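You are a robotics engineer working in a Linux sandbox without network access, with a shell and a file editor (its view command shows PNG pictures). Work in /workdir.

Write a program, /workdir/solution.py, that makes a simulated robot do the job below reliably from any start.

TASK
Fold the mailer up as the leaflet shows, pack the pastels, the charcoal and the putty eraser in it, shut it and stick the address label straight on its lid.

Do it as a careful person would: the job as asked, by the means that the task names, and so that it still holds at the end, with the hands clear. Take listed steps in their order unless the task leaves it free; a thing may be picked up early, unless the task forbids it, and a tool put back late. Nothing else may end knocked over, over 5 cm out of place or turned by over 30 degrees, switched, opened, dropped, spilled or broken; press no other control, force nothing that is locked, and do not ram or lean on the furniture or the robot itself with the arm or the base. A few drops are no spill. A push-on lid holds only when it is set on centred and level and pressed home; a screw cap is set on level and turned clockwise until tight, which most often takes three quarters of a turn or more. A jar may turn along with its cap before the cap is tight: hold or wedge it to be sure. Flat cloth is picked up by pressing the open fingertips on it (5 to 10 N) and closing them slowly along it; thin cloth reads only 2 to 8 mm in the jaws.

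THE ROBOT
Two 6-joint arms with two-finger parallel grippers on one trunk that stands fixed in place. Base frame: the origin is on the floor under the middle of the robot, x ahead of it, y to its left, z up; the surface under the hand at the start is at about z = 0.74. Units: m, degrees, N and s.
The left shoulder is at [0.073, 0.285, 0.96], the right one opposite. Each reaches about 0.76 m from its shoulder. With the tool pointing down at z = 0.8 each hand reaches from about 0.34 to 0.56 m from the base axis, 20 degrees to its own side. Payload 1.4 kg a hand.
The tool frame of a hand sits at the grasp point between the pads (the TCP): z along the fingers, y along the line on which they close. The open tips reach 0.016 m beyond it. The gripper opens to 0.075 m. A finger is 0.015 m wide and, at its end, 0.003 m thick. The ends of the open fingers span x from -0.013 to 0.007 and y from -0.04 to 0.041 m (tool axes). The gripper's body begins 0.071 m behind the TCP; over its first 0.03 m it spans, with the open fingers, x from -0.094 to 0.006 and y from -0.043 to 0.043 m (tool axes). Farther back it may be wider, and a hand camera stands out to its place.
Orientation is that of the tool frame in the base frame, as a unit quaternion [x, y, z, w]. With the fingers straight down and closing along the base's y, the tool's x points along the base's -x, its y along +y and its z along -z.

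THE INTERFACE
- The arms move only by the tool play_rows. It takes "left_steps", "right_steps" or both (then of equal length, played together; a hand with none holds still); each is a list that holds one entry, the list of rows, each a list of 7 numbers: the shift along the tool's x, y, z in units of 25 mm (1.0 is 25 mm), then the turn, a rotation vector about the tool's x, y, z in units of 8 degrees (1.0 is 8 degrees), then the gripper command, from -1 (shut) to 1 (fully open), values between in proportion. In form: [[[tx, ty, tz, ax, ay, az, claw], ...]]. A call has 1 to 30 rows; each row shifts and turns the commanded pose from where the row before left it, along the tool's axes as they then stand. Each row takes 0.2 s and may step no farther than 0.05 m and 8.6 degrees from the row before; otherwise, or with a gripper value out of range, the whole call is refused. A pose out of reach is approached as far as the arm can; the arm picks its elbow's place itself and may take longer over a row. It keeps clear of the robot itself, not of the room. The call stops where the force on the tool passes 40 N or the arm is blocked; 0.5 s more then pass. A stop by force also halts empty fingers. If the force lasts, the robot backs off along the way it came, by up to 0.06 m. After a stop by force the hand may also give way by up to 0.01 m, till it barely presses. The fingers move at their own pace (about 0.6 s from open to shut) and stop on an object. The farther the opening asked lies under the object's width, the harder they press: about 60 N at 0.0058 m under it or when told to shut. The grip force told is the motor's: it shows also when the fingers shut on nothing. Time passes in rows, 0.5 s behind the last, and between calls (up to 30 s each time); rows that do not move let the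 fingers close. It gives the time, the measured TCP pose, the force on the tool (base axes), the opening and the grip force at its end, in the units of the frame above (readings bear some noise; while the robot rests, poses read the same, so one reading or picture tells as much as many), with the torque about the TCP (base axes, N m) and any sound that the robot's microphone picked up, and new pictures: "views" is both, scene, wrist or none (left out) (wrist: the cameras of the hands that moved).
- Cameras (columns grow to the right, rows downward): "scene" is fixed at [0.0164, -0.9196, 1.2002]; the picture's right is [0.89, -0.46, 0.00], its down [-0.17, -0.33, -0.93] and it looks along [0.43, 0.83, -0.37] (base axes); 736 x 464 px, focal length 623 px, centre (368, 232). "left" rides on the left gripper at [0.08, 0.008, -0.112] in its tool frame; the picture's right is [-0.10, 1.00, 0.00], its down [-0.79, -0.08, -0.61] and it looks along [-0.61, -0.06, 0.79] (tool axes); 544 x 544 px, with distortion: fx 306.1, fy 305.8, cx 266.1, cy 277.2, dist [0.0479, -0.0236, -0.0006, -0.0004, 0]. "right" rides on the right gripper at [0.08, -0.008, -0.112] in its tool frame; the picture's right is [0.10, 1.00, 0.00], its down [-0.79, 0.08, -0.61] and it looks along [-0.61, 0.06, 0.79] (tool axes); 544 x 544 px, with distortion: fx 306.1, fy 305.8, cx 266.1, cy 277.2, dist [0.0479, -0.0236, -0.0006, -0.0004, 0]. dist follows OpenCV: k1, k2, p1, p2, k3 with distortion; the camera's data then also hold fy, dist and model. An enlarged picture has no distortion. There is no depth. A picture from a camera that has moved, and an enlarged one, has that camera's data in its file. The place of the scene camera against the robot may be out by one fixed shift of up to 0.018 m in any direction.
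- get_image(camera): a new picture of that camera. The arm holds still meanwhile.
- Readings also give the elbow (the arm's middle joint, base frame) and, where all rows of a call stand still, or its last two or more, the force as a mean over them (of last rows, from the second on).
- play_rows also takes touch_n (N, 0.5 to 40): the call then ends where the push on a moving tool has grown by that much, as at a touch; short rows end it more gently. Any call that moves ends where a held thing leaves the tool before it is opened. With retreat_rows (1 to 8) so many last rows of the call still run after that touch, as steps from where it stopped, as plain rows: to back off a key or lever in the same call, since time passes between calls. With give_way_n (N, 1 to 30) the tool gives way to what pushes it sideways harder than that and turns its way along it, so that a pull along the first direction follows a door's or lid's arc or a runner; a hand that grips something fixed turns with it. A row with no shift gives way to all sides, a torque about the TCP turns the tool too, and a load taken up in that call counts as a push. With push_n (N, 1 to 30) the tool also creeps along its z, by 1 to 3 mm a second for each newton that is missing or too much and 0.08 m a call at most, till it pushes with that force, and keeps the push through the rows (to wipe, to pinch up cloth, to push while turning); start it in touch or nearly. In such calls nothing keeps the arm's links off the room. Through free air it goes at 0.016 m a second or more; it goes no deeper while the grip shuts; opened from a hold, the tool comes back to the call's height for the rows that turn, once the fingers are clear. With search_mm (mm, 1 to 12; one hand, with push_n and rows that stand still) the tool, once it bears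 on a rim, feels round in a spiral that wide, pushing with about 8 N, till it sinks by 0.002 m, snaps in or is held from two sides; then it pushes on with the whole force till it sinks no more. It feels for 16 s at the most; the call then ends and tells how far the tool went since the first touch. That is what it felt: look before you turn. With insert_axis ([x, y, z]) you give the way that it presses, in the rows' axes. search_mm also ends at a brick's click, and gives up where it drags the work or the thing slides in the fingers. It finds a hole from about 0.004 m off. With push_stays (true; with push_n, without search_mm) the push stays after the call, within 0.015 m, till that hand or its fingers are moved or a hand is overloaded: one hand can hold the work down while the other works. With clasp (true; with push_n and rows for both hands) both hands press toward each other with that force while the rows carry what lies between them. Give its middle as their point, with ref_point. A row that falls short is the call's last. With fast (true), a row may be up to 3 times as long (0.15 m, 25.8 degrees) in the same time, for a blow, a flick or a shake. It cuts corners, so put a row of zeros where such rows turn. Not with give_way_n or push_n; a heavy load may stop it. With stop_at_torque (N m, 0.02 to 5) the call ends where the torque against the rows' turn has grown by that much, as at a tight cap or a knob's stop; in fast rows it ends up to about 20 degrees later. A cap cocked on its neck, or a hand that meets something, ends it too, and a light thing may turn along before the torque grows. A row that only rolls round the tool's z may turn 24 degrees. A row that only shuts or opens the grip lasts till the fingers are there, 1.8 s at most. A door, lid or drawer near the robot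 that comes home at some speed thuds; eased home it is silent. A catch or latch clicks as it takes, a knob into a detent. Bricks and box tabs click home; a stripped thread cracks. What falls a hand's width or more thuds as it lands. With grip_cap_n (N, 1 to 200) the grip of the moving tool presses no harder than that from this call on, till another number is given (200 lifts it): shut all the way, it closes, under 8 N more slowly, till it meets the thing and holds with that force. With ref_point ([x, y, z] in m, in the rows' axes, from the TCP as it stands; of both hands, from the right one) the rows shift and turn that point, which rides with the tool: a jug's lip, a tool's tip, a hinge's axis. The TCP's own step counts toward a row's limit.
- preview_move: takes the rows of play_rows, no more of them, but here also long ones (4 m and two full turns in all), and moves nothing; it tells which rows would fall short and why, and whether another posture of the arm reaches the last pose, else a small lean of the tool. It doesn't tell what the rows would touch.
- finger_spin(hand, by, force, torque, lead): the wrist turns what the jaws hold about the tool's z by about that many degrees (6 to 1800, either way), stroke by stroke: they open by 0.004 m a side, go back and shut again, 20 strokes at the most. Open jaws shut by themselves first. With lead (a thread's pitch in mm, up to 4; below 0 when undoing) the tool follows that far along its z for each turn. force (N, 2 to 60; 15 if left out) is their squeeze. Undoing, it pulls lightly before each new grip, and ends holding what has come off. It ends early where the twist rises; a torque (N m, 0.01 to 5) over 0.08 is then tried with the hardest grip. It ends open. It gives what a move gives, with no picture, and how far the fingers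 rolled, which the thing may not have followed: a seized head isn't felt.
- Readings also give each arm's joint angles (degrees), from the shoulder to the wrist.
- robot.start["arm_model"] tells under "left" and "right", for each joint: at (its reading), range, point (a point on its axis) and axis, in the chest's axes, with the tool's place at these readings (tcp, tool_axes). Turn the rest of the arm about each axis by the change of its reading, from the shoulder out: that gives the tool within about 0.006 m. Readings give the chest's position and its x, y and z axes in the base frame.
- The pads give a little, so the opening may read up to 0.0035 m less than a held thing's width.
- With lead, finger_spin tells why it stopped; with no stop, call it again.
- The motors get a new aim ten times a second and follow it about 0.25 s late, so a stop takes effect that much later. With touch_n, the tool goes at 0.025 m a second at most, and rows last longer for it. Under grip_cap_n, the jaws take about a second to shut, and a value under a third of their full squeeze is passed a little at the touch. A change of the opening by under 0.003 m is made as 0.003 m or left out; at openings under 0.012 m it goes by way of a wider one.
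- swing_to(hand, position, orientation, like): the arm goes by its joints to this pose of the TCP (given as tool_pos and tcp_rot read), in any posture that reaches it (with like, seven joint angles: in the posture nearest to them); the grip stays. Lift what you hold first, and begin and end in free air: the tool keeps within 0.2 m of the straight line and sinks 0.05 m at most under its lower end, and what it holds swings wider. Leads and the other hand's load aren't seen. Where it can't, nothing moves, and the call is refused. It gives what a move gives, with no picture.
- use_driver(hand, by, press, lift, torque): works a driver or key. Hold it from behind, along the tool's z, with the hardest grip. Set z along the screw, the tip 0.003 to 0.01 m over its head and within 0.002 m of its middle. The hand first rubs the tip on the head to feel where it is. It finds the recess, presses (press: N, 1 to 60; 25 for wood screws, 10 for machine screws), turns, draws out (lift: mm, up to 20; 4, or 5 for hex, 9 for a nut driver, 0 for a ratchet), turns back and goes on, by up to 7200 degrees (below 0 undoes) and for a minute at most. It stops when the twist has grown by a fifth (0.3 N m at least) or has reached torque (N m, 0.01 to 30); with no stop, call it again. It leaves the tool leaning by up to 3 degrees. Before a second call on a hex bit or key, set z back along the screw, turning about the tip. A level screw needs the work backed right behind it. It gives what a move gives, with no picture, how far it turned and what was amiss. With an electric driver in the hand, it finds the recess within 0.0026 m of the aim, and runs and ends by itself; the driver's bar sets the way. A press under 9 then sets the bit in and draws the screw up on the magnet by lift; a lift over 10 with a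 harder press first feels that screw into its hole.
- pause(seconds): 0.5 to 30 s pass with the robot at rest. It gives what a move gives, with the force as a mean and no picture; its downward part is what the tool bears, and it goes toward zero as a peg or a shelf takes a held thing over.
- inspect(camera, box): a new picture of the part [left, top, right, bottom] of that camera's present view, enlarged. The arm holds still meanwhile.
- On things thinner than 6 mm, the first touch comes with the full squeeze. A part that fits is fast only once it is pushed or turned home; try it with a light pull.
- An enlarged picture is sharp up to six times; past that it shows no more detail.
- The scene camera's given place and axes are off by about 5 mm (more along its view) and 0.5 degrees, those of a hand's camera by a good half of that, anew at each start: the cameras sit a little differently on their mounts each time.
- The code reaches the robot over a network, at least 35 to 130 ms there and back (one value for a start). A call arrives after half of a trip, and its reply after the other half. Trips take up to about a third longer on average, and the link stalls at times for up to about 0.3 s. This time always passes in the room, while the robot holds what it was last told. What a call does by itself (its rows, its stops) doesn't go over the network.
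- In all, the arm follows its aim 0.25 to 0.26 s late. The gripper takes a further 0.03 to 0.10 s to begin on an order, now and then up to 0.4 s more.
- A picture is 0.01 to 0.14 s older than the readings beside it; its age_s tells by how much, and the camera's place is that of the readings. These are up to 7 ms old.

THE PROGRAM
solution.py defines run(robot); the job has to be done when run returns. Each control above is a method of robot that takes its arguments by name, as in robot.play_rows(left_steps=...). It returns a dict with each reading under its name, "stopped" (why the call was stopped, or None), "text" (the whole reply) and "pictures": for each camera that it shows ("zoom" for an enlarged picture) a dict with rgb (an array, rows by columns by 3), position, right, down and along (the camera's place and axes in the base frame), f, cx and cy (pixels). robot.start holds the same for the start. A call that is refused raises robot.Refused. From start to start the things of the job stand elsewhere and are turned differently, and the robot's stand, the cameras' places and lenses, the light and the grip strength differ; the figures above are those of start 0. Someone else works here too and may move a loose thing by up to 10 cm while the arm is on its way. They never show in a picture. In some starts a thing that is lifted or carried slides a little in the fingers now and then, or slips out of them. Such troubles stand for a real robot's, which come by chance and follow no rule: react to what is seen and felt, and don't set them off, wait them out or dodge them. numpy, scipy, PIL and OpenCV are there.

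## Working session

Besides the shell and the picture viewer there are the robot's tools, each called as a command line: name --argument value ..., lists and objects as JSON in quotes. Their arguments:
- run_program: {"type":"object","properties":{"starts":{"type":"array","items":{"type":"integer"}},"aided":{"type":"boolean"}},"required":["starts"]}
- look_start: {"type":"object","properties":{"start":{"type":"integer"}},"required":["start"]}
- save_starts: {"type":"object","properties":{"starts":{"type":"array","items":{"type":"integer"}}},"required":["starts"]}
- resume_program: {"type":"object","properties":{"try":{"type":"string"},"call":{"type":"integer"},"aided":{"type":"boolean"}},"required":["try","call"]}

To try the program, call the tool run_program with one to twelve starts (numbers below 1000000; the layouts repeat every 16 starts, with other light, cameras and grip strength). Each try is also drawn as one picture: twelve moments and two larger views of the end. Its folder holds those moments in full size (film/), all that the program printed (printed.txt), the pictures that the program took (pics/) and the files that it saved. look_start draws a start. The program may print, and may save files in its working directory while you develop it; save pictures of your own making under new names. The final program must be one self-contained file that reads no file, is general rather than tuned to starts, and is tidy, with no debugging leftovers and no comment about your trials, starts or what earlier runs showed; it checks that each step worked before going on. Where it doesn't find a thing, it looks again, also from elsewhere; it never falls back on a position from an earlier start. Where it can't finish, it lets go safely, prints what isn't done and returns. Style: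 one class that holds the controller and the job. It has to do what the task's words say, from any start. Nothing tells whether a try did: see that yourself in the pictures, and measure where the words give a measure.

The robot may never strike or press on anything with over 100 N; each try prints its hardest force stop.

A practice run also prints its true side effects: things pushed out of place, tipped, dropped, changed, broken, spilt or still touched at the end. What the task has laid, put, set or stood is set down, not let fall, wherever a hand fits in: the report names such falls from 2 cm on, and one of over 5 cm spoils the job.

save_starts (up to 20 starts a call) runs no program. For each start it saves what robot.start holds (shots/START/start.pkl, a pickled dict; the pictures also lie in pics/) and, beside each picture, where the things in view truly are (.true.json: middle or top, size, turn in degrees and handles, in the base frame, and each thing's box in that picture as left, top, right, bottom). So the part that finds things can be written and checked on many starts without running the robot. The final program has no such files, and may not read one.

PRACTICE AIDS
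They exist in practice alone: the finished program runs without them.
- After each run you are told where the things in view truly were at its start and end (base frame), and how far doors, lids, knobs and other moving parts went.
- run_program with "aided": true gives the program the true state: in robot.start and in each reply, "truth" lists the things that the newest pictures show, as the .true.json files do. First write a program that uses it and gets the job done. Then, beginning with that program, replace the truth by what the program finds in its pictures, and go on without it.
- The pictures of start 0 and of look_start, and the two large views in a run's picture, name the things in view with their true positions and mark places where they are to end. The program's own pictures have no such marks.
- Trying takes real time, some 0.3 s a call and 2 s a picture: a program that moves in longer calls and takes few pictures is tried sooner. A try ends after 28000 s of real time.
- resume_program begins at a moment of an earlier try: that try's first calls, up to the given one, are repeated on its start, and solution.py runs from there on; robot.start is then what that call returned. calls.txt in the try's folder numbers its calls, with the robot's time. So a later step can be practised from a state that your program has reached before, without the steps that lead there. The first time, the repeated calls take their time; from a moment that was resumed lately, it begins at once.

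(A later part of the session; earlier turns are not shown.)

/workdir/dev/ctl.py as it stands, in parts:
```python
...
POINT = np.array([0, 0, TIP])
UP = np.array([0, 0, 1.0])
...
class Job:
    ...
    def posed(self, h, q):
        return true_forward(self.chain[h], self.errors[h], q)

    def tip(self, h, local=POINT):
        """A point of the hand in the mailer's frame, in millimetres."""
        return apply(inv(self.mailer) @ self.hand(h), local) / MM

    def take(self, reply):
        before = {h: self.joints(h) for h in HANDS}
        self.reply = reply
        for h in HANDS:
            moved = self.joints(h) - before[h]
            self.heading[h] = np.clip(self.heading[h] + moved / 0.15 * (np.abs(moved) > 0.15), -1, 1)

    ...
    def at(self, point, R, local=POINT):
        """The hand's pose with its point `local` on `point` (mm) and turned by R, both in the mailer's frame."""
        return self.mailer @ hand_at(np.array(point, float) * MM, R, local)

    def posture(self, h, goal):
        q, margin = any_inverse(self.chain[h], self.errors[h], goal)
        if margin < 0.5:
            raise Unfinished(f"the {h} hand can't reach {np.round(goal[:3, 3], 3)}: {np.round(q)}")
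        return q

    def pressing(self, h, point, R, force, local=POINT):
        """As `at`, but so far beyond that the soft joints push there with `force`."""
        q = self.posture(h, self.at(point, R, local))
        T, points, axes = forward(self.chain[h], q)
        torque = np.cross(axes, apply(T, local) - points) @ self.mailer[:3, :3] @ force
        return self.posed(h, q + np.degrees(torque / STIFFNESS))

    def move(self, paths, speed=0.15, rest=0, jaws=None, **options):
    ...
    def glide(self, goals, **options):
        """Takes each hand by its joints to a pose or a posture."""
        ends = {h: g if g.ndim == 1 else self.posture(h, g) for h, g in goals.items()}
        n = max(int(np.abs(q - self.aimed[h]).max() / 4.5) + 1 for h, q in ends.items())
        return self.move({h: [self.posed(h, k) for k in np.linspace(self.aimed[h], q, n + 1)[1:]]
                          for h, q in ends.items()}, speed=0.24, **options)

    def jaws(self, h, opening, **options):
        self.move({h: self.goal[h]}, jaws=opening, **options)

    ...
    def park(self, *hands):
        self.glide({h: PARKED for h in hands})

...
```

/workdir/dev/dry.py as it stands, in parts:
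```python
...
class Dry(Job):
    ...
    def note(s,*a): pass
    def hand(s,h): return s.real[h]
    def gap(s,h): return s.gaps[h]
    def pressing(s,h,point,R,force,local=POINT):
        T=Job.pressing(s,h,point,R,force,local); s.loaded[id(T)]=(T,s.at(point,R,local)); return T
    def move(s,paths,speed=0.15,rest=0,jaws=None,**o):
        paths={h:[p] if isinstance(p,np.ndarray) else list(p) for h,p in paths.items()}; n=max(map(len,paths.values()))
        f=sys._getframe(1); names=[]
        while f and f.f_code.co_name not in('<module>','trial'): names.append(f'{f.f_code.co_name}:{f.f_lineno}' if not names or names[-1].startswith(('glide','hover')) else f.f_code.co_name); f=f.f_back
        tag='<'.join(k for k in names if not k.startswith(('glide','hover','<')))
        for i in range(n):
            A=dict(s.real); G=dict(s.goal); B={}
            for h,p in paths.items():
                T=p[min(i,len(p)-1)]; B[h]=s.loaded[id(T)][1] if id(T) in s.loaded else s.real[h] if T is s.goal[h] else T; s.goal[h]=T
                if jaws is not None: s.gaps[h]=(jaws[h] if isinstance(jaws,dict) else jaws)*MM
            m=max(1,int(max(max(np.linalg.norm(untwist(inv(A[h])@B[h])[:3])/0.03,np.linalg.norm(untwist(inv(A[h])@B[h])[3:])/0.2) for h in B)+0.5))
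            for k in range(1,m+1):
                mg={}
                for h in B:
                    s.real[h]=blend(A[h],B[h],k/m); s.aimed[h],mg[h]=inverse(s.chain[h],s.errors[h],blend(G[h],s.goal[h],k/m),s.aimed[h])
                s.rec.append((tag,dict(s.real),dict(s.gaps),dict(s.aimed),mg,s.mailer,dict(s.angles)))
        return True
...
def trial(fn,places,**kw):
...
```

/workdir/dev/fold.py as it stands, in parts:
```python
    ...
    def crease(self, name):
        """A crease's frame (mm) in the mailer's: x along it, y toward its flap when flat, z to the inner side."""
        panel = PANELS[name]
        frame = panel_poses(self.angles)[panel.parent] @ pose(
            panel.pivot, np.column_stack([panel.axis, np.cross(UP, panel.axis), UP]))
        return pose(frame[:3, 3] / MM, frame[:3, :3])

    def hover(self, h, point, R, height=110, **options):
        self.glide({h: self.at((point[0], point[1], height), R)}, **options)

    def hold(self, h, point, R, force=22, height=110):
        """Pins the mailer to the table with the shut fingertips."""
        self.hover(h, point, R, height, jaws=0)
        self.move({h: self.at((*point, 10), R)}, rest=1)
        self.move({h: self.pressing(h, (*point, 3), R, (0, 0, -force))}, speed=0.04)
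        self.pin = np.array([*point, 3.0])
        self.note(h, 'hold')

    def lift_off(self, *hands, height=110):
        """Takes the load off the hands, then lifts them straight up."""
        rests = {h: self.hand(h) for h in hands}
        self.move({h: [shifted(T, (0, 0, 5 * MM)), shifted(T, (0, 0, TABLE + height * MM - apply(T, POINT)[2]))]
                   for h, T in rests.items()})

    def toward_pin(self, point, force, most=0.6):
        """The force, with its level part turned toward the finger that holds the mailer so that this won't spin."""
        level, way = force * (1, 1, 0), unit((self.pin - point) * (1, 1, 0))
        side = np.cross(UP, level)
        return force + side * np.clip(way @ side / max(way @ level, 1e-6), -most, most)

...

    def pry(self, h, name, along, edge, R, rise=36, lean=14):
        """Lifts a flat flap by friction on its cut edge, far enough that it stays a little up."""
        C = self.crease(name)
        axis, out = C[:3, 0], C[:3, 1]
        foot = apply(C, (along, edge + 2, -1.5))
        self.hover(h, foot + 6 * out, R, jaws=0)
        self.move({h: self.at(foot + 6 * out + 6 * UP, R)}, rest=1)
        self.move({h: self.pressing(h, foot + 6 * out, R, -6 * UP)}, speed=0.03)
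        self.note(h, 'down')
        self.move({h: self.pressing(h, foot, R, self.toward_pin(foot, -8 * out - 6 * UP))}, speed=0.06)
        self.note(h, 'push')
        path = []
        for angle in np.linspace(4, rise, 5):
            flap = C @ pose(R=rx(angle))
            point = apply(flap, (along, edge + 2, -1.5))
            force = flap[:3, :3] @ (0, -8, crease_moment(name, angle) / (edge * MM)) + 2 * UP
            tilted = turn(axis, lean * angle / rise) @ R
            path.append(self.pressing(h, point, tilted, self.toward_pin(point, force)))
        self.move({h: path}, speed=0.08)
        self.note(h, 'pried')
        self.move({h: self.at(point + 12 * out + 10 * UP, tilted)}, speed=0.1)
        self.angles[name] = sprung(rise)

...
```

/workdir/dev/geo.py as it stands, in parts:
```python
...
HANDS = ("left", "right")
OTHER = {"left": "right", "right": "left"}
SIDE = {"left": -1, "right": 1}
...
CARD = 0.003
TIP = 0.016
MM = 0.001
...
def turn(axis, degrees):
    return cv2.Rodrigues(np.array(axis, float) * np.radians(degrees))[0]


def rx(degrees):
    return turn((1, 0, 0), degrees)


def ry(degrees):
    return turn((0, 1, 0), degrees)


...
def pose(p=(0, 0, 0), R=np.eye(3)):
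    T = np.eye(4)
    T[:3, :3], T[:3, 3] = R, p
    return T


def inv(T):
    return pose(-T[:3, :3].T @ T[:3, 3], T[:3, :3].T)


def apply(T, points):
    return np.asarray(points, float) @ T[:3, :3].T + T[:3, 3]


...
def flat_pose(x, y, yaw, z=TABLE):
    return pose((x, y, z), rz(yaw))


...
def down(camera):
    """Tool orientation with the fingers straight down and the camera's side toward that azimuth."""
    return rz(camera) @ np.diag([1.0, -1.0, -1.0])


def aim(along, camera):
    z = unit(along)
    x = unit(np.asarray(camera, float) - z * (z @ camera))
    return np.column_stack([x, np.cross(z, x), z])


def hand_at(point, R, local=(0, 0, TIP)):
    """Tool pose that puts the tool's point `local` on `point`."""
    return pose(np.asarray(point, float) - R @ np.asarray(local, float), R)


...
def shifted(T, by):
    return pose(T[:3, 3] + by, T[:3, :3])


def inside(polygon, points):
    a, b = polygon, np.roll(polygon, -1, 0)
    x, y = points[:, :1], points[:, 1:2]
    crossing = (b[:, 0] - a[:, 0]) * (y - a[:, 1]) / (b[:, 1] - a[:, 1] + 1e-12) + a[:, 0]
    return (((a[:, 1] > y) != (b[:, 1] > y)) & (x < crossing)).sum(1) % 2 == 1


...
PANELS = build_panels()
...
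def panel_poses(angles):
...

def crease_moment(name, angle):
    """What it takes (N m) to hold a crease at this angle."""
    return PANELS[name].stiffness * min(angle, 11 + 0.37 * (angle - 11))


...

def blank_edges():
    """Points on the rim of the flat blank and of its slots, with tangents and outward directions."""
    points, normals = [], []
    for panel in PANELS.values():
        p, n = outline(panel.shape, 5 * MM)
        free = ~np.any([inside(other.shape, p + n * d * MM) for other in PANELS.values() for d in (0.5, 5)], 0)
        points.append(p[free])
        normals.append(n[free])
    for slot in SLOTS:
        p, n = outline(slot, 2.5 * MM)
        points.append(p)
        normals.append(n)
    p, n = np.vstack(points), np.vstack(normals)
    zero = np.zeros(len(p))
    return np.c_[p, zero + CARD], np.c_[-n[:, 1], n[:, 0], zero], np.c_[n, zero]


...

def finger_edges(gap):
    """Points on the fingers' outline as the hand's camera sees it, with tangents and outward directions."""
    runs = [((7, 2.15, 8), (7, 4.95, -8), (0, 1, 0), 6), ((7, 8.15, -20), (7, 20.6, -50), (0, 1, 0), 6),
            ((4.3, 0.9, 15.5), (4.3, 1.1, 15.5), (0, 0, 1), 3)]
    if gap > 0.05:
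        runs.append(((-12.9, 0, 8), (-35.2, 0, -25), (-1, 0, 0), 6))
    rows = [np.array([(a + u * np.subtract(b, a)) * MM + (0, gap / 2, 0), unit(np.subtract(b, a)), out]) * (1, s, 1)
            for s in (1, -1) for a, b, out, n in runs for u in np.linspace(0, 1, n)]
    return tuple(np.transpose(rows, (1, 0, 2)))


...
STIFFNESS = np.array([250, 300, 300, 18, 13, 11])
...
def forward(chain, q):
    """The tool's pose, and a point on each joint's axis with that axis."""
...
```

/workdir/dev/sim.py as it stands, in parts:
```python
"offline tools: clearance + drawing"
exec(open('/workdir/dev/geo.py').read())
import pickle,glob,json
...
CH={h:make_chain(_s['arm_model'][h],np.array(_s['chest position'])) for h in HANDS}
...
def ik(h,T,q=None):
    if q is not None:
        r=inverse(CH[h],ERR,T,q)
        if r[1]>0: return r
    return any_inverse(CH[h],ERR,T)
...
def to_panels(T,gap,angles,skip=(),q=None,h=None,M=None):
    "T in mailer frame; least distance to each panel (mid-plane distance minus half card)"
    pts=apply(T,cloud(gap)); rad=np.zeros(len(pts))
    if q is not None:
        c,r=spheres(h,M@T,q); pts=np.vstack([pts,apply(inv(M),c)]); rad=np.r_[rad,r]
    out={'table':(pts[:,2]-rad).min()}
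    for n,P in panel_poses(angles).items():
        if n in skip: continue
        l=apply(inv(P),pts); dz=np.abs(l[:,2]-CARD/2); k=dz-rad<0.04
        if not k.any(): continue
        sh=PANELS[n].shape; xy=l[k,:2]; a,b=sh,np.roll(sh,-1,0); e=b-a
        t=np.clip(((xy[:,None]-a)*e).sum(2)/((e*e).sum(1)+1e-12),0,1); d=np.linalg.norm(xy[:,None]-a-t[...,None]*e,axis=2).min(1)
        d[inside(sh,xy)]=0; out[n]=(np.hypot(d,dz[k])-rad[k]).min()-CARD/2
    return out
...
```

```bash
cd /workdir
cat > dev/t2.py <<'E'
exec(open('/workdir/dev/sim.py').read())
def lidgrip(M,s,wall,lid,e,r=65,x=72,cam=1):
    P=panel_poses({'back':wall,'lid':lid})['lid']
    u=np.array([s*np.cos(np.radians(e)),np.sin(np.radians(e)),0])
    return M@P@hand_at((s*x*MM,0.1301+r*MM,0.0015),aim(-u,(0,cam,0)))
for x0,y0,yaw in((0.33,0.04,-90),(0.37,0.14,-90),(0.37,-0.06,-90),(0.44,0.04,-90),(0.44,0.04,-105),(0.44,0.04,-75)):
  M=flat_pose(x0,y0,yaw)
  for h in HANDS:
    s=SIDE[h]
    for e in(-25,-15,-5,5,15):
        out=[]
        for wall,lid in((40,0),(90,-30),(143,-68),(86,-40)):
            T=lidgrip(M,s,wall,lid,e); q,m=ik(h,T)
            low=to_panels(inv(M)@T,0.003,{},q=q,h=h,M=M)['table']
            out.append('%3.0f/%3.0f'%(m,low*1000))
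            if wall==40: q0=q
        print(x0,y0,yaw,h[0],e,*out,np.round(q0).astype(int))
E
python3 dev/t2.py; python3 -c "
exec(open('/workdir/dev/sim.py').read()); print(CH['right'].limits,CH['right'].points,CH['right'].axes,CH['right'].tool,CH['right'].at)"
```

```text
0.33 0.04 -90 l -25 -143/-73 -32/-19 -31/-53 -33/-12 [   7   89  105 -136   31  261]
0.33 0.04 -90 l -15 -20/-16 -19/  4 -19/-26 -20/  8 [  4  78  79  80 -18  82]
0.33 0.04 -90 l -5  -8/ -3  -8/ 28  -8/  2  -8/ 24 [ 2 78 71 89 -6 81]
0.33 0.04 -90 l 5   3/  8   3/ 43   3/ 20   3/ 36 [ 0 75 68 83  5 93]
0.33 0.04 -90 l 15  -7/ 20  13/ 58  13/ 37  11/ 49 [ 0 79 56 95 15 90]
0.33 0.04 -90 r -25 -133/-63 -122/-61 -112/-101 -129/-45 [  19   87  104 -125   42  251]
0.33 0.04 -90 r -15 -131/-41 -118/-30 -106/-65 -126/-20 [  16   82  105 -118   29  249]
0.33 0.04 -90 r -5 -123/-10 -105/ 12 -90/-16 -117/ 15 [  13   76  106 -104   17  241]
0.33 0.04 -90 r 5 -89/  9 -71/ 44 -60/ 20 -85/ 36 [ 11  64 107 -59   8 207]
0.33 0.04 -90 r 15 -16/ 21 -24/ 60 -27/ 37 -24/ 50 [ 10  66  77  43  10 134]
0.37 0.14 -90 l -25 -21/-33 -24/-19 -78/-126 -21/-12 [ -9  78  78  57 -19 107]
0.37 0.14 -90 l -15 -18/-16 -84/-66 -61/-88 -25/  8 [-11  70  86  28 -10 136]
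0.37 0.14 -90 l -5 -99/-24 -52/  3 -34/-21 -52/  4 [-12 120   1 175   9  29]
0.37 0.14 -90 l 5 -99/  8 -24/ 43  -7/ 20 -30/ 36 [-12 110   1 146  16  62]
0.37 0.14 -90 l 15 -99/ 20 -13/ 58   9/ 37 -25/ 49 [-12  94  26 126  25  72]
0.37 0.14 -90 r -25 -128/-59 -114/-55 -102/-93 -123/-40 [  30   89   83 -104   51  246]
0.37 0.14 -90 r -15 -125/-35 -109/-22 -96/-55 -119/-13 [ 27  85  85 -96  39 243]
0.37 0.14 -90 r -5 -118/ -5 -100/ 19 -85/ -9 -112/ 20 [ 24  80  86 -84  28 236]
0.37 0.14 -90 r 5 -102/  9 -82/ 44 -68/ 20 -97/ 36 [ 22  74  85 -60  18 220]
0.37 0.14 -90 r 15 -67/ 21 -56/ 60 -49/ 37 -67/ 50 [ 21  70  73  -8  13 185]
0.37 -0.06 -90 l -25 -133/-63 -122/-61 -111/-100 -128/-44 [  20   88   92 -115   42  251]
0.37 -0.06 -90 l -15 -130/-40 -117/-29 -105/-64 -125/-19 [  17   84   93 -107   30  248]
0.37 -0.06 -90 l -5 -122/ -9 -104/ 13 -90/-15 -116/ 16 [ 14  78  94 -93  19 240]
0.37 -0.06 -90 l 5 -93/  8 -73/ 43 -61/ 20 -88/ 36 [ 13  69  93 -54   9 211]
0.37 -0.06 -90 l 15 -25/ 20 -29/ 58 -30/ 37 -32/ 49 [ 12  72  62  42  10 143]
0.37 -0.06 -90 r -25 -30/-33 -29/-19 -28/-53 -30/-12 [  3  83  70  80 -28  86]
0.37 -0.06 -90 r -15 -17/-16 -17/  4 -17/-26 -17/  8 [  0  83  65  83 -15  89]
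0.37 -0.06 -90 r -5  -6/ -3  -6/ 28  -7/  2  -6/ 24 [ -1  79  63  75  -4 102]
0.37 -0.06 -90 r 5 -29/  9   5/ 44   5/ 20  -7/ 36 [ -2  95  30 117   7  78]
0.37 -0.06 -90 r 15 -99/ 21  12/ 60  14/ 37  -6/ 50 [ -2 107   1 129  17  85]
0.44 0.04 -90 l -25 -145/-74 -30/-19 -29/-53 -31/-12 [   5   95   72 -112   29  263]
0.44 0.04 -90 l -15 -99/-16 -19/  4 -18/-26 -19/  8 [  3  99  26 109 -17  84]
0.44 0.04 -90 l -5 -99/ -3  -8/ 28  -8/  2 -14/ 24 [  1  97  26 109  -6  87]
0.44 0.04 -90 l 5 -99/  8   3/ 43   3/ 20  -9/ 36 [  0  93  26  96   4 105]
0.44 0.04 -90 l 15 -99/ 20   3/ 58  13/ 37 -99/ 49 [  0  91  26 109  15  93]
0.44 0.04 -90 r -25 -136/-66 -127/-66 -120/-107 -133/-48 [  15   94   71 -102   38  254]
0.44 0.04 -90 r -15 -134/-44 -123/-35 -113/-72 -130/-23 [ 12  91  70 -95  26 252]
0.44 0.04 -90 r -5   1/-13 -109/  8 -95/-21 -119/ 12 [  10   86   70  -81   14 -117]
0.44 0.04 -90 r 5 -80/  9 -63/ 44 -53/ 20 -77/ 36 [  9  77  67 -24   6 198]
0.44 0.04 -90 r 15 -99/ 21 -12/ 60 -15/ 37 -10/ 50 [  8  89  26  78  10 126]
0.44 0.04 -105 l -25 -99/-33 -24/-19 -120/-127 -22/-12 [  8 111   1 104 -20 104]
0.44 0.04 -105 l -15 -99/-16 -99/-69 -99/-94 -99/  8 [  6  92  34  64 -10 130]
0.44 0.04 -105 l -5 -99/ -3 -99/ -3 -99/-27 -99/ -1 [  5  98  26 141   6  54]
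0.44 0.04 -105 l 5 -99/  8 -99/ 43 -99/ 20 -99/ 36 [  4  93  26 122  16  76]
0.44 0.04 -105 l 15 -99/ 20 -99/ 58 -19/ 37 -99/ 49 [  4  90  26 118  27  83]
0.44 0.04 -105 r -25 -128/-59 -113/-54 -101/-92 -122/-40 [  16   87   93 -111   52  246]
0.44 0.04 -105 r -15 -125/-35 -109/-22 -95/-55 -119/-13 [  12   82   95 -104   40  243]
0.44 0.04 -105 r -5 -118/ -5 -100/ 19 -84/ -9 -112/ 20 [  9  77  97 -92  28 236]
0.44 0.04 -105 r 5 -102/  9 -82/ 44 -68/ 20 -97/ 36 [  7  70  96 -67  18 220]
0.44 0.04 -105 r 15 -66/ 21 -56/ 60 -50/ 37 -67/ 50 [  6  64  86 -15  13 184]
0.44 0.04 -75 l -25 -133/-63 -122/-61 -112/-101 -129/-45 [   4   87   96 -118   42  251]
0.44 0.04 -75 l -15 -131/-41 -118/-30 -106/-65 -126/-20 [   1   83   96 -111   29  249]
0.44 0.04 -75 l -5 -122/-10 -105/ 13 -90/-16 -117/ 15 [ -2  78  97 -97  18 240]
0.44 0.04 -75 l 5 -90/  8 -71/ 43 -60/ 20 -86/ 36 [ -3  67  97 -54   9 208]
0.44 0.04 -75 l 15 -19/ 20 -25/ 58 -27/ 37 -26/ 49 [ -4  71  65  47  10 137]
0.44 0.04 -75 r -25 -99/-33 -99/-19 -27/-53 -99/-12 [ 16  96  32 102 -25  88]
0.44 0.04 -75 r -15 -99/-16 -99/  4 -17/-26 -99/  8 [ 14 109   1 115 -14  95]
0.44 0.04 -75 r -5 -99/ -3 -99/-68  -7/  2 -99/ 24 [ 13  93  26  52  -3 147]
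0.44 0.04 -75 r 5 -99/  9 -99/ 44 -11/ 20 -99/ 36 [ 12  92  26 105  10  96]
0.44 0.04 -75 r 15 -99/ 21 -99/ 60   8/ 37 -99/ 50 [ 12  89  26 108  22  94]
[[-148.  173.]
 [ -88.  118.]
 [   2.  175.]
 [ -88.   88.]
 [   2.  178.]
 [-118.  118.]] [[ 0.06  -0.3    0.919]
 [ 0.079 -0.295  0.96 ]
 [ 0.122 -0.285  1.22 ]
 [ 0.367 -0.227  1.197]
 [ 0.406 -0.218  1.123]
 [ 0.367 -0.227  1.088]] [[ 0.     0.     1.   ]
 [-0.231  0.973  0.   ]
 [-0.231  0.973  0.   ]
 [-0.231  0.973  0.   ]
 [-0.973 -0.231 -0.006]
 [ 0.004  0.01  -1.   ]] [[-1.    -0.009  0.004  0.324]
 [-0.009  1.     0.01  -0.226]
 [-0.004  0.01  -1.     0.957]
 [ 0.     0.     0.     1.   ]] [13.38  9.65 99.37 70.64 89.5  12.89]
```

```bash
cd /workdir
python3 - <<'E'
import re
p='/workdir/dev/ctl.py'; s=open(p).read()
s=s.replace('''    def pressing(self, h, point, R, force, local=POINT):
        """As `at`, but so far beyond that the soft joints push there with `force`."""
        q = self.posture(h, self.at(point, R, local))
        T, points, axes = forward(self.chain[h], q)
        torque = np.cross(axes, apply(T, local) - points) @ self.mailer[:3, :3] @ force
        return self.posed(h, q + np.degrees(torque / STIFFNESS))
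''','''    def pressing(self, h, point, R, force, local=POINT, moment=(0, 0, 0)):
        """As `at`, but so far beyond that the soft joints push there with `force` and twist with `moment`."""
        q = self.posture(h, self.at(point, R, local))
        T, points, axes = forward(self.chain[h], q)
        M = self.mailer[:3, :3]
        torque = np.cross(axes, apply(T, local) - points) @ M @ force + axes @ M @ moment
        return self.posed(h, q + np.degrees(torque / STIFFNESS))
''')
open(p,'w').write(s)
p='/workdir/dev/geo.py'; s=open(p).read()
a=s.index('def crease_moment'); b=s.index('def blank_edges')
s=s[:a]+'''def crease_moment(name, angle, rest=0.0):
    """What it takes (N m) to bend a crease from where it rests to this angle."""
    give = angle - rest
    return PANELS[name].stiffness * np.sign(give) * min(abs(give), max(20, abs(angle) / 2))


'''+s[b:]
open(p,'w').write(s)
p='/workdir/dev/fold.py'; s=open(p).read()
a=s.index('    def pry(')
s=s[:a]+'''    def pry(self, h, name, along, edge, upright, rise, clear=4, squeeze=9, press=24):
        """Lifts a flat flap with one hand: a fingertip pins the card at the crease, the other squeezes the flap's
        cut edge, and the hand rolls about the first."""
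        C, gap = self.crease(name), min(edge + 5, 74)
        axis, out = C[:3, 0], C[:3, 1]
        side = np.sign(upright[:, 1] @ out)
        outer, R = np.array([0, side * gap / 2 * MM, TIP]), turn(axis, -9) @ upright
        foot = apply(C, (along, edge, -1.5))
        self.glide({h: self.at(foot + clear * out + 90 * UP, R, outer)}, jaws=gap)
        over = self.at(foot + clear * out + 7 * UP, R, outer)
        self.move({h: over}, rest=1)
        self.settle(h, over, local=outer)
        self.move({h: shifted(self.goal[h], -10 * MM * UP)}, speed=0.03)
        self.note(h, 'down', outer)
        self.move({h: self.pressing(h, foot, R, -out - 5 * UP, outer)}, speed=0.03)
        self.note(h, 'slid', outer)
        R = turn(axis, -2.3) @ upright
        self.move({h: self.pressing(h, self.tip(h, outer) * (1, 1, 0) - gap / 2 * out + 1.5 * UP, R, -press * UP)},
                  speed=0.03)
        self.move({h: self.goal[h]}, jaws=gap - 16, grip_cap_n=squeeze, rest=6)
        inner = np.array([0, -side * self.gap(h) / 2, TIP])
        pin = self.tip(h, inner) * (1, 1, 0) + 3 * UP
        self.note(h, 'pinned', inner)
        self.turning({h: [self.pressing(h, pin, turn(axis, angle) @ R, -press * UP, inner,
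                                        crease_moment(name, angle) * axis) for angle in np.linspace(0, rise, 7)[1:]]},
                     [{name: angle} for angle in np.linspace(0, rise, 7)[1:]], speed=0.06)
        self.note(h, 'pried', inner)

    def turning(self, paths, states, **options):
        """Moves the hands while the creases pass through these states."""
        self.move(paths, **options)
        self.angles.update(states[-1])

    def withdraw(self, h, opening, by=50):
        """Unloads the hand, opens it and draws it back along its fingers."""
        T = self.hand(h)
        self.move({h: T @ pose((0, 0, -2 * MM))}, jaws=opening, grip_cap_n=200, rest=2)
        self.move({h: T @ pose((0, 0, -by * MM))})

    def fold(self, h, name, along, edge, upright, end, leans=(5, 20)):
        """Gets under a flap that stands a little up and carries it round to the angle `end`."""
        C = self.crease(name)
        out, begin = C[:3, 1], self.angles[name]
        depth = min(15.0, edge * np.sin(np.radians(begin)) - 2)
        path, angles = [], np.linspace(begin, end, int((end - begin) / 9) + 2)
        for angle in angles:
            flap = C @ pose(R=rx(angle))
            R = turn(C[:3, 0], -np.interp(angle, (begin, 70), leans)) @ upright
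            slant = np.radians(max(80 - angle, 0))
            point = apply(flap, (along, edge - depth * np.cos(slant), -3.5 - depth * np.sin(slant)))
            force = flap[:3, :3] @ (0, -2, crease_moment(name, angle, begin) / ((edge - depth / 2) * MM))
            path.append(self.pressing(h, point, R, self.toward_pin(point, force)))
            if angle == begin:
                self.hover(h, point + 22 * out, R, jaws=0)
                self.move({h: [self.at(point + 22 * out + 15 * UP, R), self.at(point + 15 * out, R)]})
        self.turning({h: path}, [{name: angle} for angle in angles], speed=0.08)
        self.dwell(h, 'folded')
        back = [apply(C @ pose(R=rx(angle)), (along, reach, -3.5)) for angle, reach in
                ((end - 20, edge - depth + 3), (end - 45, edge), (end - 65, edge + 25))]
        self.turning({h: [self.at(point, R) for point in back]},
                     [{name: angle} for angle in (end - 20, end - 45, 0.6 * end)], speed=0.1)
        self.note(h, 'let go')

    def dwell(self, h, tag):
        self.note(h, tag)
        self.take(self.robot.pause(seconds=20))
        self.note(h, tag)

    def held(self, grip, **angles):
        """The hand's pose in the mailer's frame (mm) when it has `grip` and the creases stand at `angles`."""
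        T = panel_poses({**self.angles, **angles})[grip.panel] @ grip.pose
        return T[:3, 3] / MM, T[:3, :3]

    def pinch(self, h, grip, opening=45, offset=(0, 0, 0), **angles):
        """Comes down along a flap and takes it by its faces."""
        point, R = self.held(grip, **angles)
        self.glide({h: self.at(point + offset - 70 * R[:, 2], R)}, jaws=opening)
        self.move({h: self.at(point + offset, R)}, rest=1)
        self.note(h, 'astride')
        self.turning({h: [self.at(point, R)]}, [angles], jaws=0, speed=0.04, rest=3)
        self.note(h, 'pinched')

    def bend(self, h, grip, end, begin=0):
        """Takes a flap by its faces, turns it about its crease, and holds it there till the fold has set."""
        name = grip.panel
        rest, axis = self.angles.get(name, 0), self.crease(name)[:3, 0]
        begin = max(begin, rest)
        self.pinch(h, grip, offset=(self.held(grip)[0] - self.held(grip, **{name: begin})[0]) * 0.8, **{name: begin})
        angles = np.linspace(begin, end, int((end - begin) / 7) + 2)[1:]
        self.turning({h: [self.pressing(h, *self.held(grip, **{name: angle}), -3 * UP,
                                        moment=crease_moment(name, angle, rest) * axis) for angle in angles]},
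                     [{name: angle} for angle in angles])
        self.dwell(h, 'bent')
        angles = np.linspace(end, 0.6 * end, 8)[1:]
        self.turning({h: [self.at(*self.held(grip, **{name: angle})) for angle in angles]},
                     [{name: angle} for angle in angles])
        self.withdraw(h, 25, by=60)
        self.note(h, 'let go')

    # ------------------------------------------------------------ the steps

    def lift_front(self, h):
        self.pry(h, "front", -SIDE[h] * 32, 70.3, down(90 - 90 * SIDE[h]), 42)
        self.angles["front"] = 18
        self.withdraw(h, 75)
        self.lift_off(h)
        self.park(h)

    def back_wall(self, h):
        """One hand pries the wall up by its ear; the other then takes the lid by a wing and bends the wall over."""
        g, s = OTHER[h], SIDE[h]
        self.pry(h, "back", s * 106, 68, down(90 - 90 * s), 66, clear=2.5, squeeze=12, press=26)
        grip = grip_on("wing" + g[0].upper(), (-s * 112, 208), (s * 0.5, -0.87), (-s, 0))
        self.pinch(g, grip, 75, (0, 18, 0), back=70, lid=26)
        self.withdraw(h, 75)
        self.lift_off(h)
        self.park(h)
        states = [{"back": a, "lid": np.interp(a, (70, 90, 143), (26, 10, -56))} for a in np.linspace(70, 143, 10)]
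        path = []
        for state in states:
            point, R = self.held(grip, **state)
            wall, lid = crease_moment("back", state["back"]), crease_moment("lid", state["lid"])
            arm = rx(state["back"]) @ (0, 0.0711, 0)
            force = np.array([0, (-18 * arm[1] - wall + lid) / arm[2], -18])
            moment = np.array([lid, 0, 0]) - np.cross(point * MM - arm - (point[0] * MM, 0.059, 0), force)
            path.append(self.pressing(g, point, R, force, moment=moment))
        self.turning({g: path}, states, speed=0.08)
        self.dwell(g, 'bent')
        states = [{"back": a, "lid": np.interp(a, (100, 143), (-15, -56))} for a in np.linspace(143, 100, 5)[1:]]
        self.turning({g: [self.at(*self.held(grip, **state)) for state in states]}, states, speed=0.08)
        self.move({g: shifted(self.goal[g], self.mailer[:3, 1] * 25 * MM)}, jaws=75, rest=2)
        self.angles.update(back=86, lid=-30)
        self.lift_off(g, height=230)
        self.park(g)

    def front_wall(self, h):
        g, s = OTHER[h], SIDE[h]
        self.hold(g, (-s * 40, 22), ry(-s * 25) @ down(-90), height=130)
        self.fold(h, "front", -s * 32, 70.3, ry(s * 15) @ down(90 - 90 * s), 143)
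        self.lift_off(h, height=130)
        self.park(h)
        self.lift_off(g, height=130)
        self.park(g)

    def ears(self, h):
        g, s, tag = OTHER[h], SIDE[h], h[0].upper()
        self.hold(g, (-s * 75, 0), ry(-s * 30) @ down(-90), height=150)
        self.bend(h, grip_on("bear" + tag, (s * 130, 97), (-s * 0.42, -0.91), (s, 0)), 145)
        self.bend(h, grip_on("fear" + tag, (s * 133, -97), (0, 1), (-s, 0)), 145, begin=30)
        self.lift_off(h, height=150)
        self.park(h)
        self.lift_off(g, height=150)
        self.park(g)
'''
open(p,'w').write(s)
p='/workdir/dev/geo.py'; s=open(p).read()
s=s.replace('''def blank_edges''','''def grip_on(panel, point, along, camera):
    """A pinch on a panel's faces: the fingertips' place (mm), their way and the camera's side, on the flat blank."""
    return SimpleNamespace(panel=panel, pose=pose((point[0] * MM, point[1] * MM, CARD / 2),
                                                  aim((*along, 0), (*camera, 0))))


def blank_edges''',1)
open(p,'w').write(s)
p='/workdir/dev/dry.py'; s=open(p).read()
s=s.replace('''    def hand(s,h)''','''    def dwell(s,*a): pass
    def settle(s,*a,**k): pass
    def turning(s,paths,states,**o):
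        for i,st in enumerate(states):
            s.angles.update(st); s.fine=False; s.move({h:p[i] for h,p in paths.items()},**o); s.fine=True
    def hand(s,h)''')
s=s.replace('''def pressing(s,h,point,R,force,local=POINT):
        T=Job.pressing(s,h,point,R,force,local);''','''def pressing(s,h,point,R,force,local=POINT,moment=(0,0,0)):
        T=Job.pressing(s,h,point,R,force,local,moment);''')
s=s.replace("            for k in range(1,m+1):","            m=m if getattr(s,'fine',True) else 1\n            for k in range(1,m+1):")
s=s.replace("names[-1].startswith(('glide','hover'))","names[-1].startswith(('glide','hover','turning'))").replace("k.startswith(('glide','hover','<'))","k.startswith(('glide','hover','turning','<'))")
s=s.replace("if jaws is not None: s.gaps[h]=(jaws[h] if isinstance(jaws,dict) else jaws)*MM","if jaws is not None: s.gaps[h]=(max(jaws,3) if o.get('grip_cap_n',200)==200 else jaws+13)*MM")
open(p,'w').write(s)
E
cat > dev/t1.py <<'E'
exec(open('/workdir/dev/dry.py').read())
SK={'fold':('front',),'pry':('front','bear'),'bend':()}
for name,st,fn in(('lift_front',{},lambda j,h:j.lift_front(h)),('back',{'front':18},lambda j,h:j.back_wall(h)),('front',{'front':18,'back':86,'lid':-30},lambda j,h:j.front_wall(h)),('ears',{'front':86,'back':86,'lid':-30},lambda j,h:j.ears(h))):
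  if len(sys.argv)>1 and name not in sys.argv: continue
  for h in HANDS:
    print('==',name,h)
    def f(j): j.angles.update(st); fn(j,h)
    trial(f,[(0.37,0.04),(0.44,0.04)],skip=SK,lim=dict(margin=5,hands=15,body=20,card=-1))
E
time python3 dev/t1.py
```

```text
== lift_front left
(0.37, 0.04)
   margin -8 withdraw:290<lift_front<f l[ 36  65  52  96  68 -61]
   margin -15 lift_off:227<lift_front<f l[ 36  62  47 103  68 -61]
   margin -13 park:139<lift_front<f l[ 33  58  51 101  70 -57]
(0.44, 0.04)
   FAIL the left hand can't reach [0.362 0.072 0.776]: [ 35.  70.  48.  89.  72. -60.] ['<lambda>:3', 'lift_front:355', 'pry:276', 'pressing:20']
== lift_front right
(0.37, 0.04)
   FAIL the right hand can't reach [0.296 0.008 0.778]: [ 46.  79.  33.  97.  63. -52.] ['<lambda>:3', 'lift_front:355', 'pry:276', 'pressing:20']
(0.44, 0.04)
   FAIL the right hand can't reach [0.358 0.008 0.773]: [ 44.  86.  14.  99.  73. -49.] ['<lambda>:3', 'lift_front:355', 'pry:276', 'pressing:20']
== back left
(0.37, 0.04)
   card -1 park:139<back_wall<f l wingL
   card -1 lift_off:227<back_wall<f r wingR
(0.44, 0.04)
   FAIL the left hand can't reach [0.536 0.146 0.852]: [ 22.  77.  11.  98.  87. -69.] ['<lambda>:3', 'back_wall:364', 'pry:261']
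== back right
(0.37, 0.04)
   FAIL the right hand can't reach [ 0.466 -0.066  0.852]: [ 33.  72.  20.  94.  85. -58.] ['<lambda>:3', 'back_wall:364', 'pry:261']
(0.44, 0.04)
   FAIL the right hand can't reach [ 0.536 -0.066  0.852]: [ 29.  83.   1. 102.  85. -61.] ['<lambda>:3', 'back_wall:364', 'pry:261']
== front left
(0.37, 0.04)
   card -1 hold:219<front_wall<f r wingR
   card -1 hold:220<front_wall<f r back
   card -1 lift_off:227<front_wall<f r lid
(0.44, 0.04)
   card -1 hold:219<front_wall<f r wingR
   card -1 hold:220<front_wall<f r back
   card -1 lift_off:227<front_wall<f r lid
== front right
(0.37, 0.04)
   card -1 hold:219<front_wall<f l lid
   card -1 hold:220<front_wall<f l back
   card -1 lift_off:227<front_wall<f l lid
(0.44, 0.04)
   card -1 hold:219<front_wall<f l wingL
   card -1 hold:220<front_wall<f l back
   card -1 lift_off:227<front_wall<f l lid
== ears left
(0.37, 0.04)
   card -1 hold:219<ears<f r wingR
   card -1 hold:220<ears<f r bearR
   card -1 pinch:330<bend<ears<f l wingL
   card -1 pinch:332<bend<ears<f l wingL
   card -1 bend:342<ears<f l wingL
   card -1 lift_off:227<ears<f r wingR
(0.44, 0.04)
   card -1 hold:219<ears<f r wingR
   card -1 hold:220<ears<f r bearR
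   card -1 pinch:330<bend<ears<f l wingL
   card -1 pinch:332<bend<ears<f l wingL
   card -1 bend:342<ears<f l wingL
   card -1 lift_off:227<ears<f r wingR
== ears right
(0.37, 0.04)
   card -1 hold:219<ears<f l wingL
   card -1 hold:220<ears<f l bearL
   card -1 pinch:330<bend<ears<f r wingR
   card -1 pinch:332<bend<ears<f r wingR
   card -1 bend:342<ears<f r wingR
   card -1 lift_off:227<ears<f l wingL
(0.44, 0.04)
   card -1 hold:219<ears<f l wingL
   card -1 hold:220<ears<f l bearL
   card -1 pinch:330<bend<ears<f r wingR
   card -1 pinch:332<bend<ears<f r wingR
   card -1 bend:342<ears<f r wingR
   card -1 lift_off:227<ears<f l wingL
real	0m16.662s
user	0m15.142s
sys	0m0.612s
```

```bash
cd /workdir
python3 - <<'E'
p='/workdir/dev/geo.py'; s=open(p).read()
s=s.replace('''def finger_edges''','''def finger_ribs():
    """Points along the edges of the shut fingers' lower half."""
    ribs = [[(7, 2, 16), (7, 6, -13), (7, 16, -42)], [(-7.5, 2, 16), (-20, 5, -13), (-48, 12, -42)],
            [(-7.5, 0, 16), (-27, 0, -13), (-52, 0, -42)]]
    points = np.vstack([np.linspace(a, b, 20) for rib in ribs for a, b in zip(rib, rib[1:])])
    return np.vstack([points, points * (1, -1, 1)]) * MM - (0, 0, TIP)


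RIBS = finger_ribs()


def finger_edges''',1)
open(p,'w').write(s)
p='/workdir/dev/fold.py'; s=open(p).read()
a=s.index('    def pry('); b=s.index('    def turning')
s=s[:a]+'''    def pry(self, h, name, along, edge, upright, rise, clear=3.5, squeeze=9, press=24):
        """Lifts a flat flap with one hand: a fingertip pins the card at the crease, the other squeezes the flap's
        cut edge, and the hand rolls about the first."""
        C, gap = self.crease(name), min(edge + 5, 74)
        axis, out = C[:3, 0], C[:3, 1]
        side = np.sign(upright[:, 1] @ out)
        corner = -0.007 * np.sign(upright[2, 0]) * (abs(upright[2, 0]) > 0.1)
        outer, R = np.array([corner, side * gap / 2 * MM, TIP]), turn(axis, -3) @ upright
        foot = apply(C, (along, edge + clear, -1.5))
        self.glide({h: self.at(foot + 100 * UP, rx(15) @ R, outer)}, jaws=gap)
        over = self.at(foot + 7 * UP, R, outer)
        self.move({h: over}, rest=1)
        self.settle(h, over, local=outer)
        self.note(h, 'over', outer)
        middle = outer * (1, 0, 1)
        spot = apply(inv(self.mailer) @ self.goal[h], middle) / MM * (1, 1, 0) + 1.5 * UP
        self.move({h: self.pressing(h, spot, R, -press * UP, middle)}, speed=0.03)
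        self.note(h, 'down', outer)
        self.move({h: self.goal[h]}, jaws=gap - 18, grip_cap_n=squeeze, rest=6)
        inner = np.array([corner, -side * self.gap(h) / 2, TIP])
        pin = self.tip(h, inner) * (1, 1, 0) + 3 * UP
        self.note(h, 'pinned', inner)
        angles = np.linspace(0, rise, 7)[1:]
        self.turning({h: [self.pressing(h, pin, turn(axis, angle) @ R, -press * UP, inner,
                                        crease_moment(name, angle) * axis) for angle in angles]},
                     [{name: angle} for angle in angles], speed=0.06)
        self.note(h, 'pried', inner)

'''+s[b:]
a=s.index('    def bend('); b=s.index('    # ------------------------------------------------------------ the steps')
s=s[:a]+'''    def against(self, name, angle, spot, R, off=0.0):
        """Where the shut fingertips are when they lie against a flap's outer face at `spot` of the flat blank."""
        P = panel_poses({**self.angles, name: angle})[name]
        ribs = RIBS @ R.T @ P[:3, :3] + np.array([*spot, 0]) * MM
        over = inside(PANELS[name].shape, ribs[:, :2])
        return apply(P, (spot[0] * MM, spot[1] * MM, -ribs[over, 2].max() - off * MM)) / MM, P[:3, 2]

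    def push_round(self, h, name, spot, turned, end, way_in):
        """Pushes a flap that stands in the air round its crease and holds it there till the fold has set."""
        rest, C = self.angles.get(name, 0), self.crease(name)
        radius = np.linalg.norm(np.cross(np.array([*spot, 1.5]) * MM - PANELS[name].pivot, PANELS[name].axis))
        start = self.against(name, rest, spot, turned(rest), off=8)[0]
        self.glide({h: self.at(start + way_in, turned(rest))}, jaws=0)
        self.move({h: self.at(start, turned(rest))}, rest=1)
        self.note(h, 'behind')
        angles, path = np.linspace(rest, end, int((end - rest) / 10) + 2), []
        for angle in angles:
            point, normal = self.against(name, angle, spot, turned(angle))
            path.append(self.pressing(h, point, turned(angle), normal * crease_moment(name, angle, rest) / radius))
        self.turning({h: path}, [{name: angle} for angle in angles], speed=0.08)
        self.dwell(h, 'bent')
        angles = np.linspace(end, 0.6 * end - 15, 6)[1:]
        self.turning({h: [self.at(self.against(name, angle, spot, turned(angle))[0], turned(angle)) for angle in angles]},
                     [{name: max(angle, 0.6 * end)} for angle in angles])
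        self.move({h: self.goal[h] @ pose((0, 0, -50 * MM))})
        self.note(h, 'let go')

    def clamp(self, h, press=18):
        """Holds the mailer by its front wall and presses it to the table."""
        s = SIDE[h]
        grip = grip_on("front", (s * 45, -105), (-s * 0.42, 0.91), (s, 0))
        self.pinch(h, grip, offset=self.held(grip)[0] - self.held(grip, front=89)[0], front=89)
        self.move({h: self.pressing(h, *self.held(grip), -press * UP)}, speed=0.04)
        self.note(h, 'clamped')

    def leave(self, h, height=150):
        self.lift_off(h, height=height)
        self.park(h)

'''+s[b:]
a=s.index('    def lift_front(')
s=s[:a]+'''    def lift_front(self, h):
        s = SIDE[h]
        self.pry(h, "front", -s * 40, 70.3, ry(s * 25) @ down(90 - 90 * s), 41)
        self.angles["front"] = 18
        self.withdraw(h, 75, by=25)
        self.glide({h: self.at((s * 60, -90, 130), down(90 - 90 * s))})
        self.park(h)

    def back_wall(self, h):
        """One hand pries the wall up by its ear; the other then takes the lid by a wing and bends the wall over."""
        g, s = OTHER[h], SIDE[h]
        self.pry(h, "back", s * 106, 68, down(90 - 90 * s), 68, clear=2.5, squeeze=12, press=26)
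        grip = grip_on("wing" + g[0].upper(), (-s * 112, 208), (s * 0.5, -0.87), (-s, 0))
        self.pinch(g, grip, 75, (0, 18, 0), back=70, lid=26)
        self.withdraw(h, 75, by=80)
        self.glide({h: self.at((s * 220, -40, 120), rx(20) @ down(90 - 90 * s))})
        self.park(h)
        states = [{"back": a, "lid": np.interp(a, (70, 90, 143), (26, 10, -56))} for a in np.linspace(70, 143, 10)]
        path = []
        for state in states:
            point, R = self.held(grip, **state)
            wall, lid = crease_moment("back", state["back"]), crease_moment("lid", state["lid"])
            arm = rx(state["back"]) @ (0, 0.0711, 0)
            force = np.array([0, (-18 * arm[1] - wall + lid) / arm[2], -18])
            moment = np.array([lid, 0, 0]) - np.cross(point * MM - arm - (point[0] * MM, 0.059, 0), force)
            path.append(self.pressing(g, point, R, force, moment=moment))
        self.turning({g: path}, states, speed=0.08)
        self.dwell(g, 'bent')
        states = [{"back": a, "lid": np.interp(a, (95, 143), (-15, -56))} for a in np.linspace(143, 95, 5)[1:]]
        self.turning({g: [self.at(*self.held(grip, **state)) for state in states]}, states, speed=0.08)
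        self.angles.update(back=86, lid=-28)
        self.withdraw(g, 75, by=60)
        self.note(g, 'let go')
        self.park(g)

    def front_wall(self, h):
        g, s = OTHER[h], SIDE[h]
        self.hold(g, (-s * 45, 22), rx(8) @ ry(-s * 28) @ down(90 + 90 * s), height=110)
        self.fold(h, "front", -s * 36, 70.3, ry(s * 20) @ down(90 - 90 * s), 143)
        self.leave(h, 130)
        self.leave(g, 130)

    def ears(self, h):
        g, s, tag = OTHER[h], SIDE[h], h[0].upper()
        self.clamp(g)
        self.push_round(h, "bear" + tag, (s * 135, 88), lambda angle: rx(np.interp(angle, (20, 120), (0, 20)))
                        @ ry(s * np.interp(angle, (40, 120), (50, 35))) @ down(-90), 148, (s * 60, 0, 50))
        self.leave(h, 120)
        self.push_round(h, "fear" + tag, (s * 135, -92), lambda angle: rx(np.interp(angle, (0, 120), (20, 5)))
                        @ ry(s * 35) @ down(-90), 148, (s * 40, 0, 60))
        self.leave(h, 120)
        self.withdraw(g, 30)
        self.park(g)
'''
open(p,'w').write(s)
p='/workdir/dev/sim.py'; s=open(p).read()
s=s.replace("        d[inside(sh,xy)]=0; out[n]=(np.hypot(d,dz[k])-rad[k]).min()-CARD/2","""        ins=inside(sh,xy); d0=d.copy(); d[ins]=0; out[n]=(np.hypot(d,dz[k])-rad[k]).min()-CARD/2
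        if out[n]<0 and ins.any():
            z=l[k,2][ins]-CARD/2; cut=ins&(dz[k]<0.003)
            if cut.any(): out[n]=min(out[n],-min(min(z.max(),-z.min())+CARD/2,d0[cut].max()))""")
open(p,'w').write(s)
E
sed -i 's/\[(0.37,0.04),(0.44,0.04)\]/[(0.36,-0.04),(0.36,0.04),(0.36,0.13)]/; s/card=-1/card=-2/' dev/t1.py; python3 dev/t1.py
```

```text
== lift_front left
(0.36, -0.04)
(0.36, 0.04)
(0.36, 0.13)
== lift_front right
(0.36, -0.04)
(0.36, 0.04)
(0.36, 0.13)
== back left
(0.36, -0.04)
   card -8 pinch:332<back_wall<f r wingR
   card -4 withdraw:289<back_wall<f l wingL
   card -8 back_wall:402<f r wingR
   card -8 back_wall:405<f r wingR
   margin 5 withdraw:290<back_wall<f r[  9  34  66  83  59 -79]
(0.36, 0.04)
   card -8 pinch:332<back_wall<f r wingR
   card -4 withdraw:289<back_wall<f l wingL
   card -8 back_wall:402<f r wingR
   card -8 back_wall:405<f r wingR
(0.36, 0.13)
   FAIL the left hand can't reach [0.419 0.236 0.781]: [ 27.  49. 156. -88. 115. -78.] ['<lambda>:3', 'back_wall:387', 'pry:276', 'pressing:20']
== back right
(0.36, -0.04)
   card -8 pinch:332<back_wall<f l wingL
   card -4 withdraw:289<back_wall<f r wingR
   card -8 back_wall:402<f l wingL
   card -8 back_wall:405<f l wingL
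(0.36, 0.04)
   card -8 pinch:332<back_wall<f l wingL
   card -4 withdraw:289<back_wall<f r wingR
   card -8 back_wall:402<f l wingL
   card -8 back_wall:405<f l wingL
   margin 5 withdraw:290<back_wall<f l[  9  34  66  83  59 -79]
(0.36, 0.13)
   FAIL the right hand can't reach [0.454 0.024 0.757]: [ 42.  79.  26.  75.  88. -48.] ['<lambda>:3', 'back_wall:387', 'pry:269', 'pressing:20']
   margin -99 pry:264<back_wall<f r[ 44  83  10  84  91 -46]
== front left
(0.36, -0.04)
   body 20 fold:307<front_wall<f l
   hands 10 fold:308<front_wall<f 
(0.36, 0.04)
   body 20 fold:307<front_wall<f l
   hands 10 fold:308<front_wall<f 
(0.36, 0.13)
   body 20 fold:307<front_wall<f l
   hands 10 fold:308<front_wall<f 
== front right
(0.36, -0.04)
   body 20 fold:307<front_wall<f r
   hands 10 fold:308<front_wall<f 
(0.36, 0.04)
   body 20 fold:307<front_wall<f r
   hands 10 fold:308<front_wall<f 
(0.36, 0.13)
   body 20 fold:307<front_wall<f r
   hands 10 fold:308<front_wall<f 
== ears left
(0.36, -0.04)
   card -9 pinch:332<clamp<ears<f r front
   card -9 clamp:367<ears<f r front
   card -5 push_round:354<ears<f l wingL
   card -4 push_round:357<ears<f l wingL
   body 0 push_round:348<ears<f l
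   body 6 push_round:354<ears<f l
(0.36, 0.04)
   card -9 pinch:332<clamp<ears<f r front
   card -9 clamp:367<ears<f r front
   card -5 push_round:354<ears<f l wingL
   card -4 push_round:357<ears<f l wingL
   body 0 push_round:348<ears<f l
   body 6 push_round:354<ears<f l
(0.36, 0.13)
   card -9 pinch:332<clamp<ears<f r front
   card -9 clamp:367<ears<f r front
   card -5 push_round:354<ears<f l wingL
   card -4 push_round:357<ears<f l wingL
   body 0 push_round:348<ears<f l
   body 6 push_round:354<ears<f l
== ears right
(0.36, -0.04)
   card -9 pinch:332<clamp<ears<f l front
   card -9 clamp:367<ears<f l front
   card -5 push_round:354<ears<f r wingR
   card -4 push_round:357<ears<f r wingR
   body 0 push_round:348<ears<f r
   body 6 push_round:354<ears<f r
(0.36, 0.04)
   card -9 pinch:332<clamp<ears<f l front
   card -9 clamp:367<ears<f l front
   card -5 push_round:354<ears<f r wingR
   card -4 push_round:357<ears<f r wingR
   body 0 push_round:348<ears<f r
   body 6 push_round:354<ears<f r
(0.36, 0.13)
   card -9 pinch:332<clamp<ears<f l front
   card -9 clamp:367<ears<f l front
   card -5 push_round:354<ears<f r wingR
   card -4 push_round:357<ears<f r wingR
   body 0 push_round:348<ears<f r
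   body 6 push_round:354<ears<f r
```

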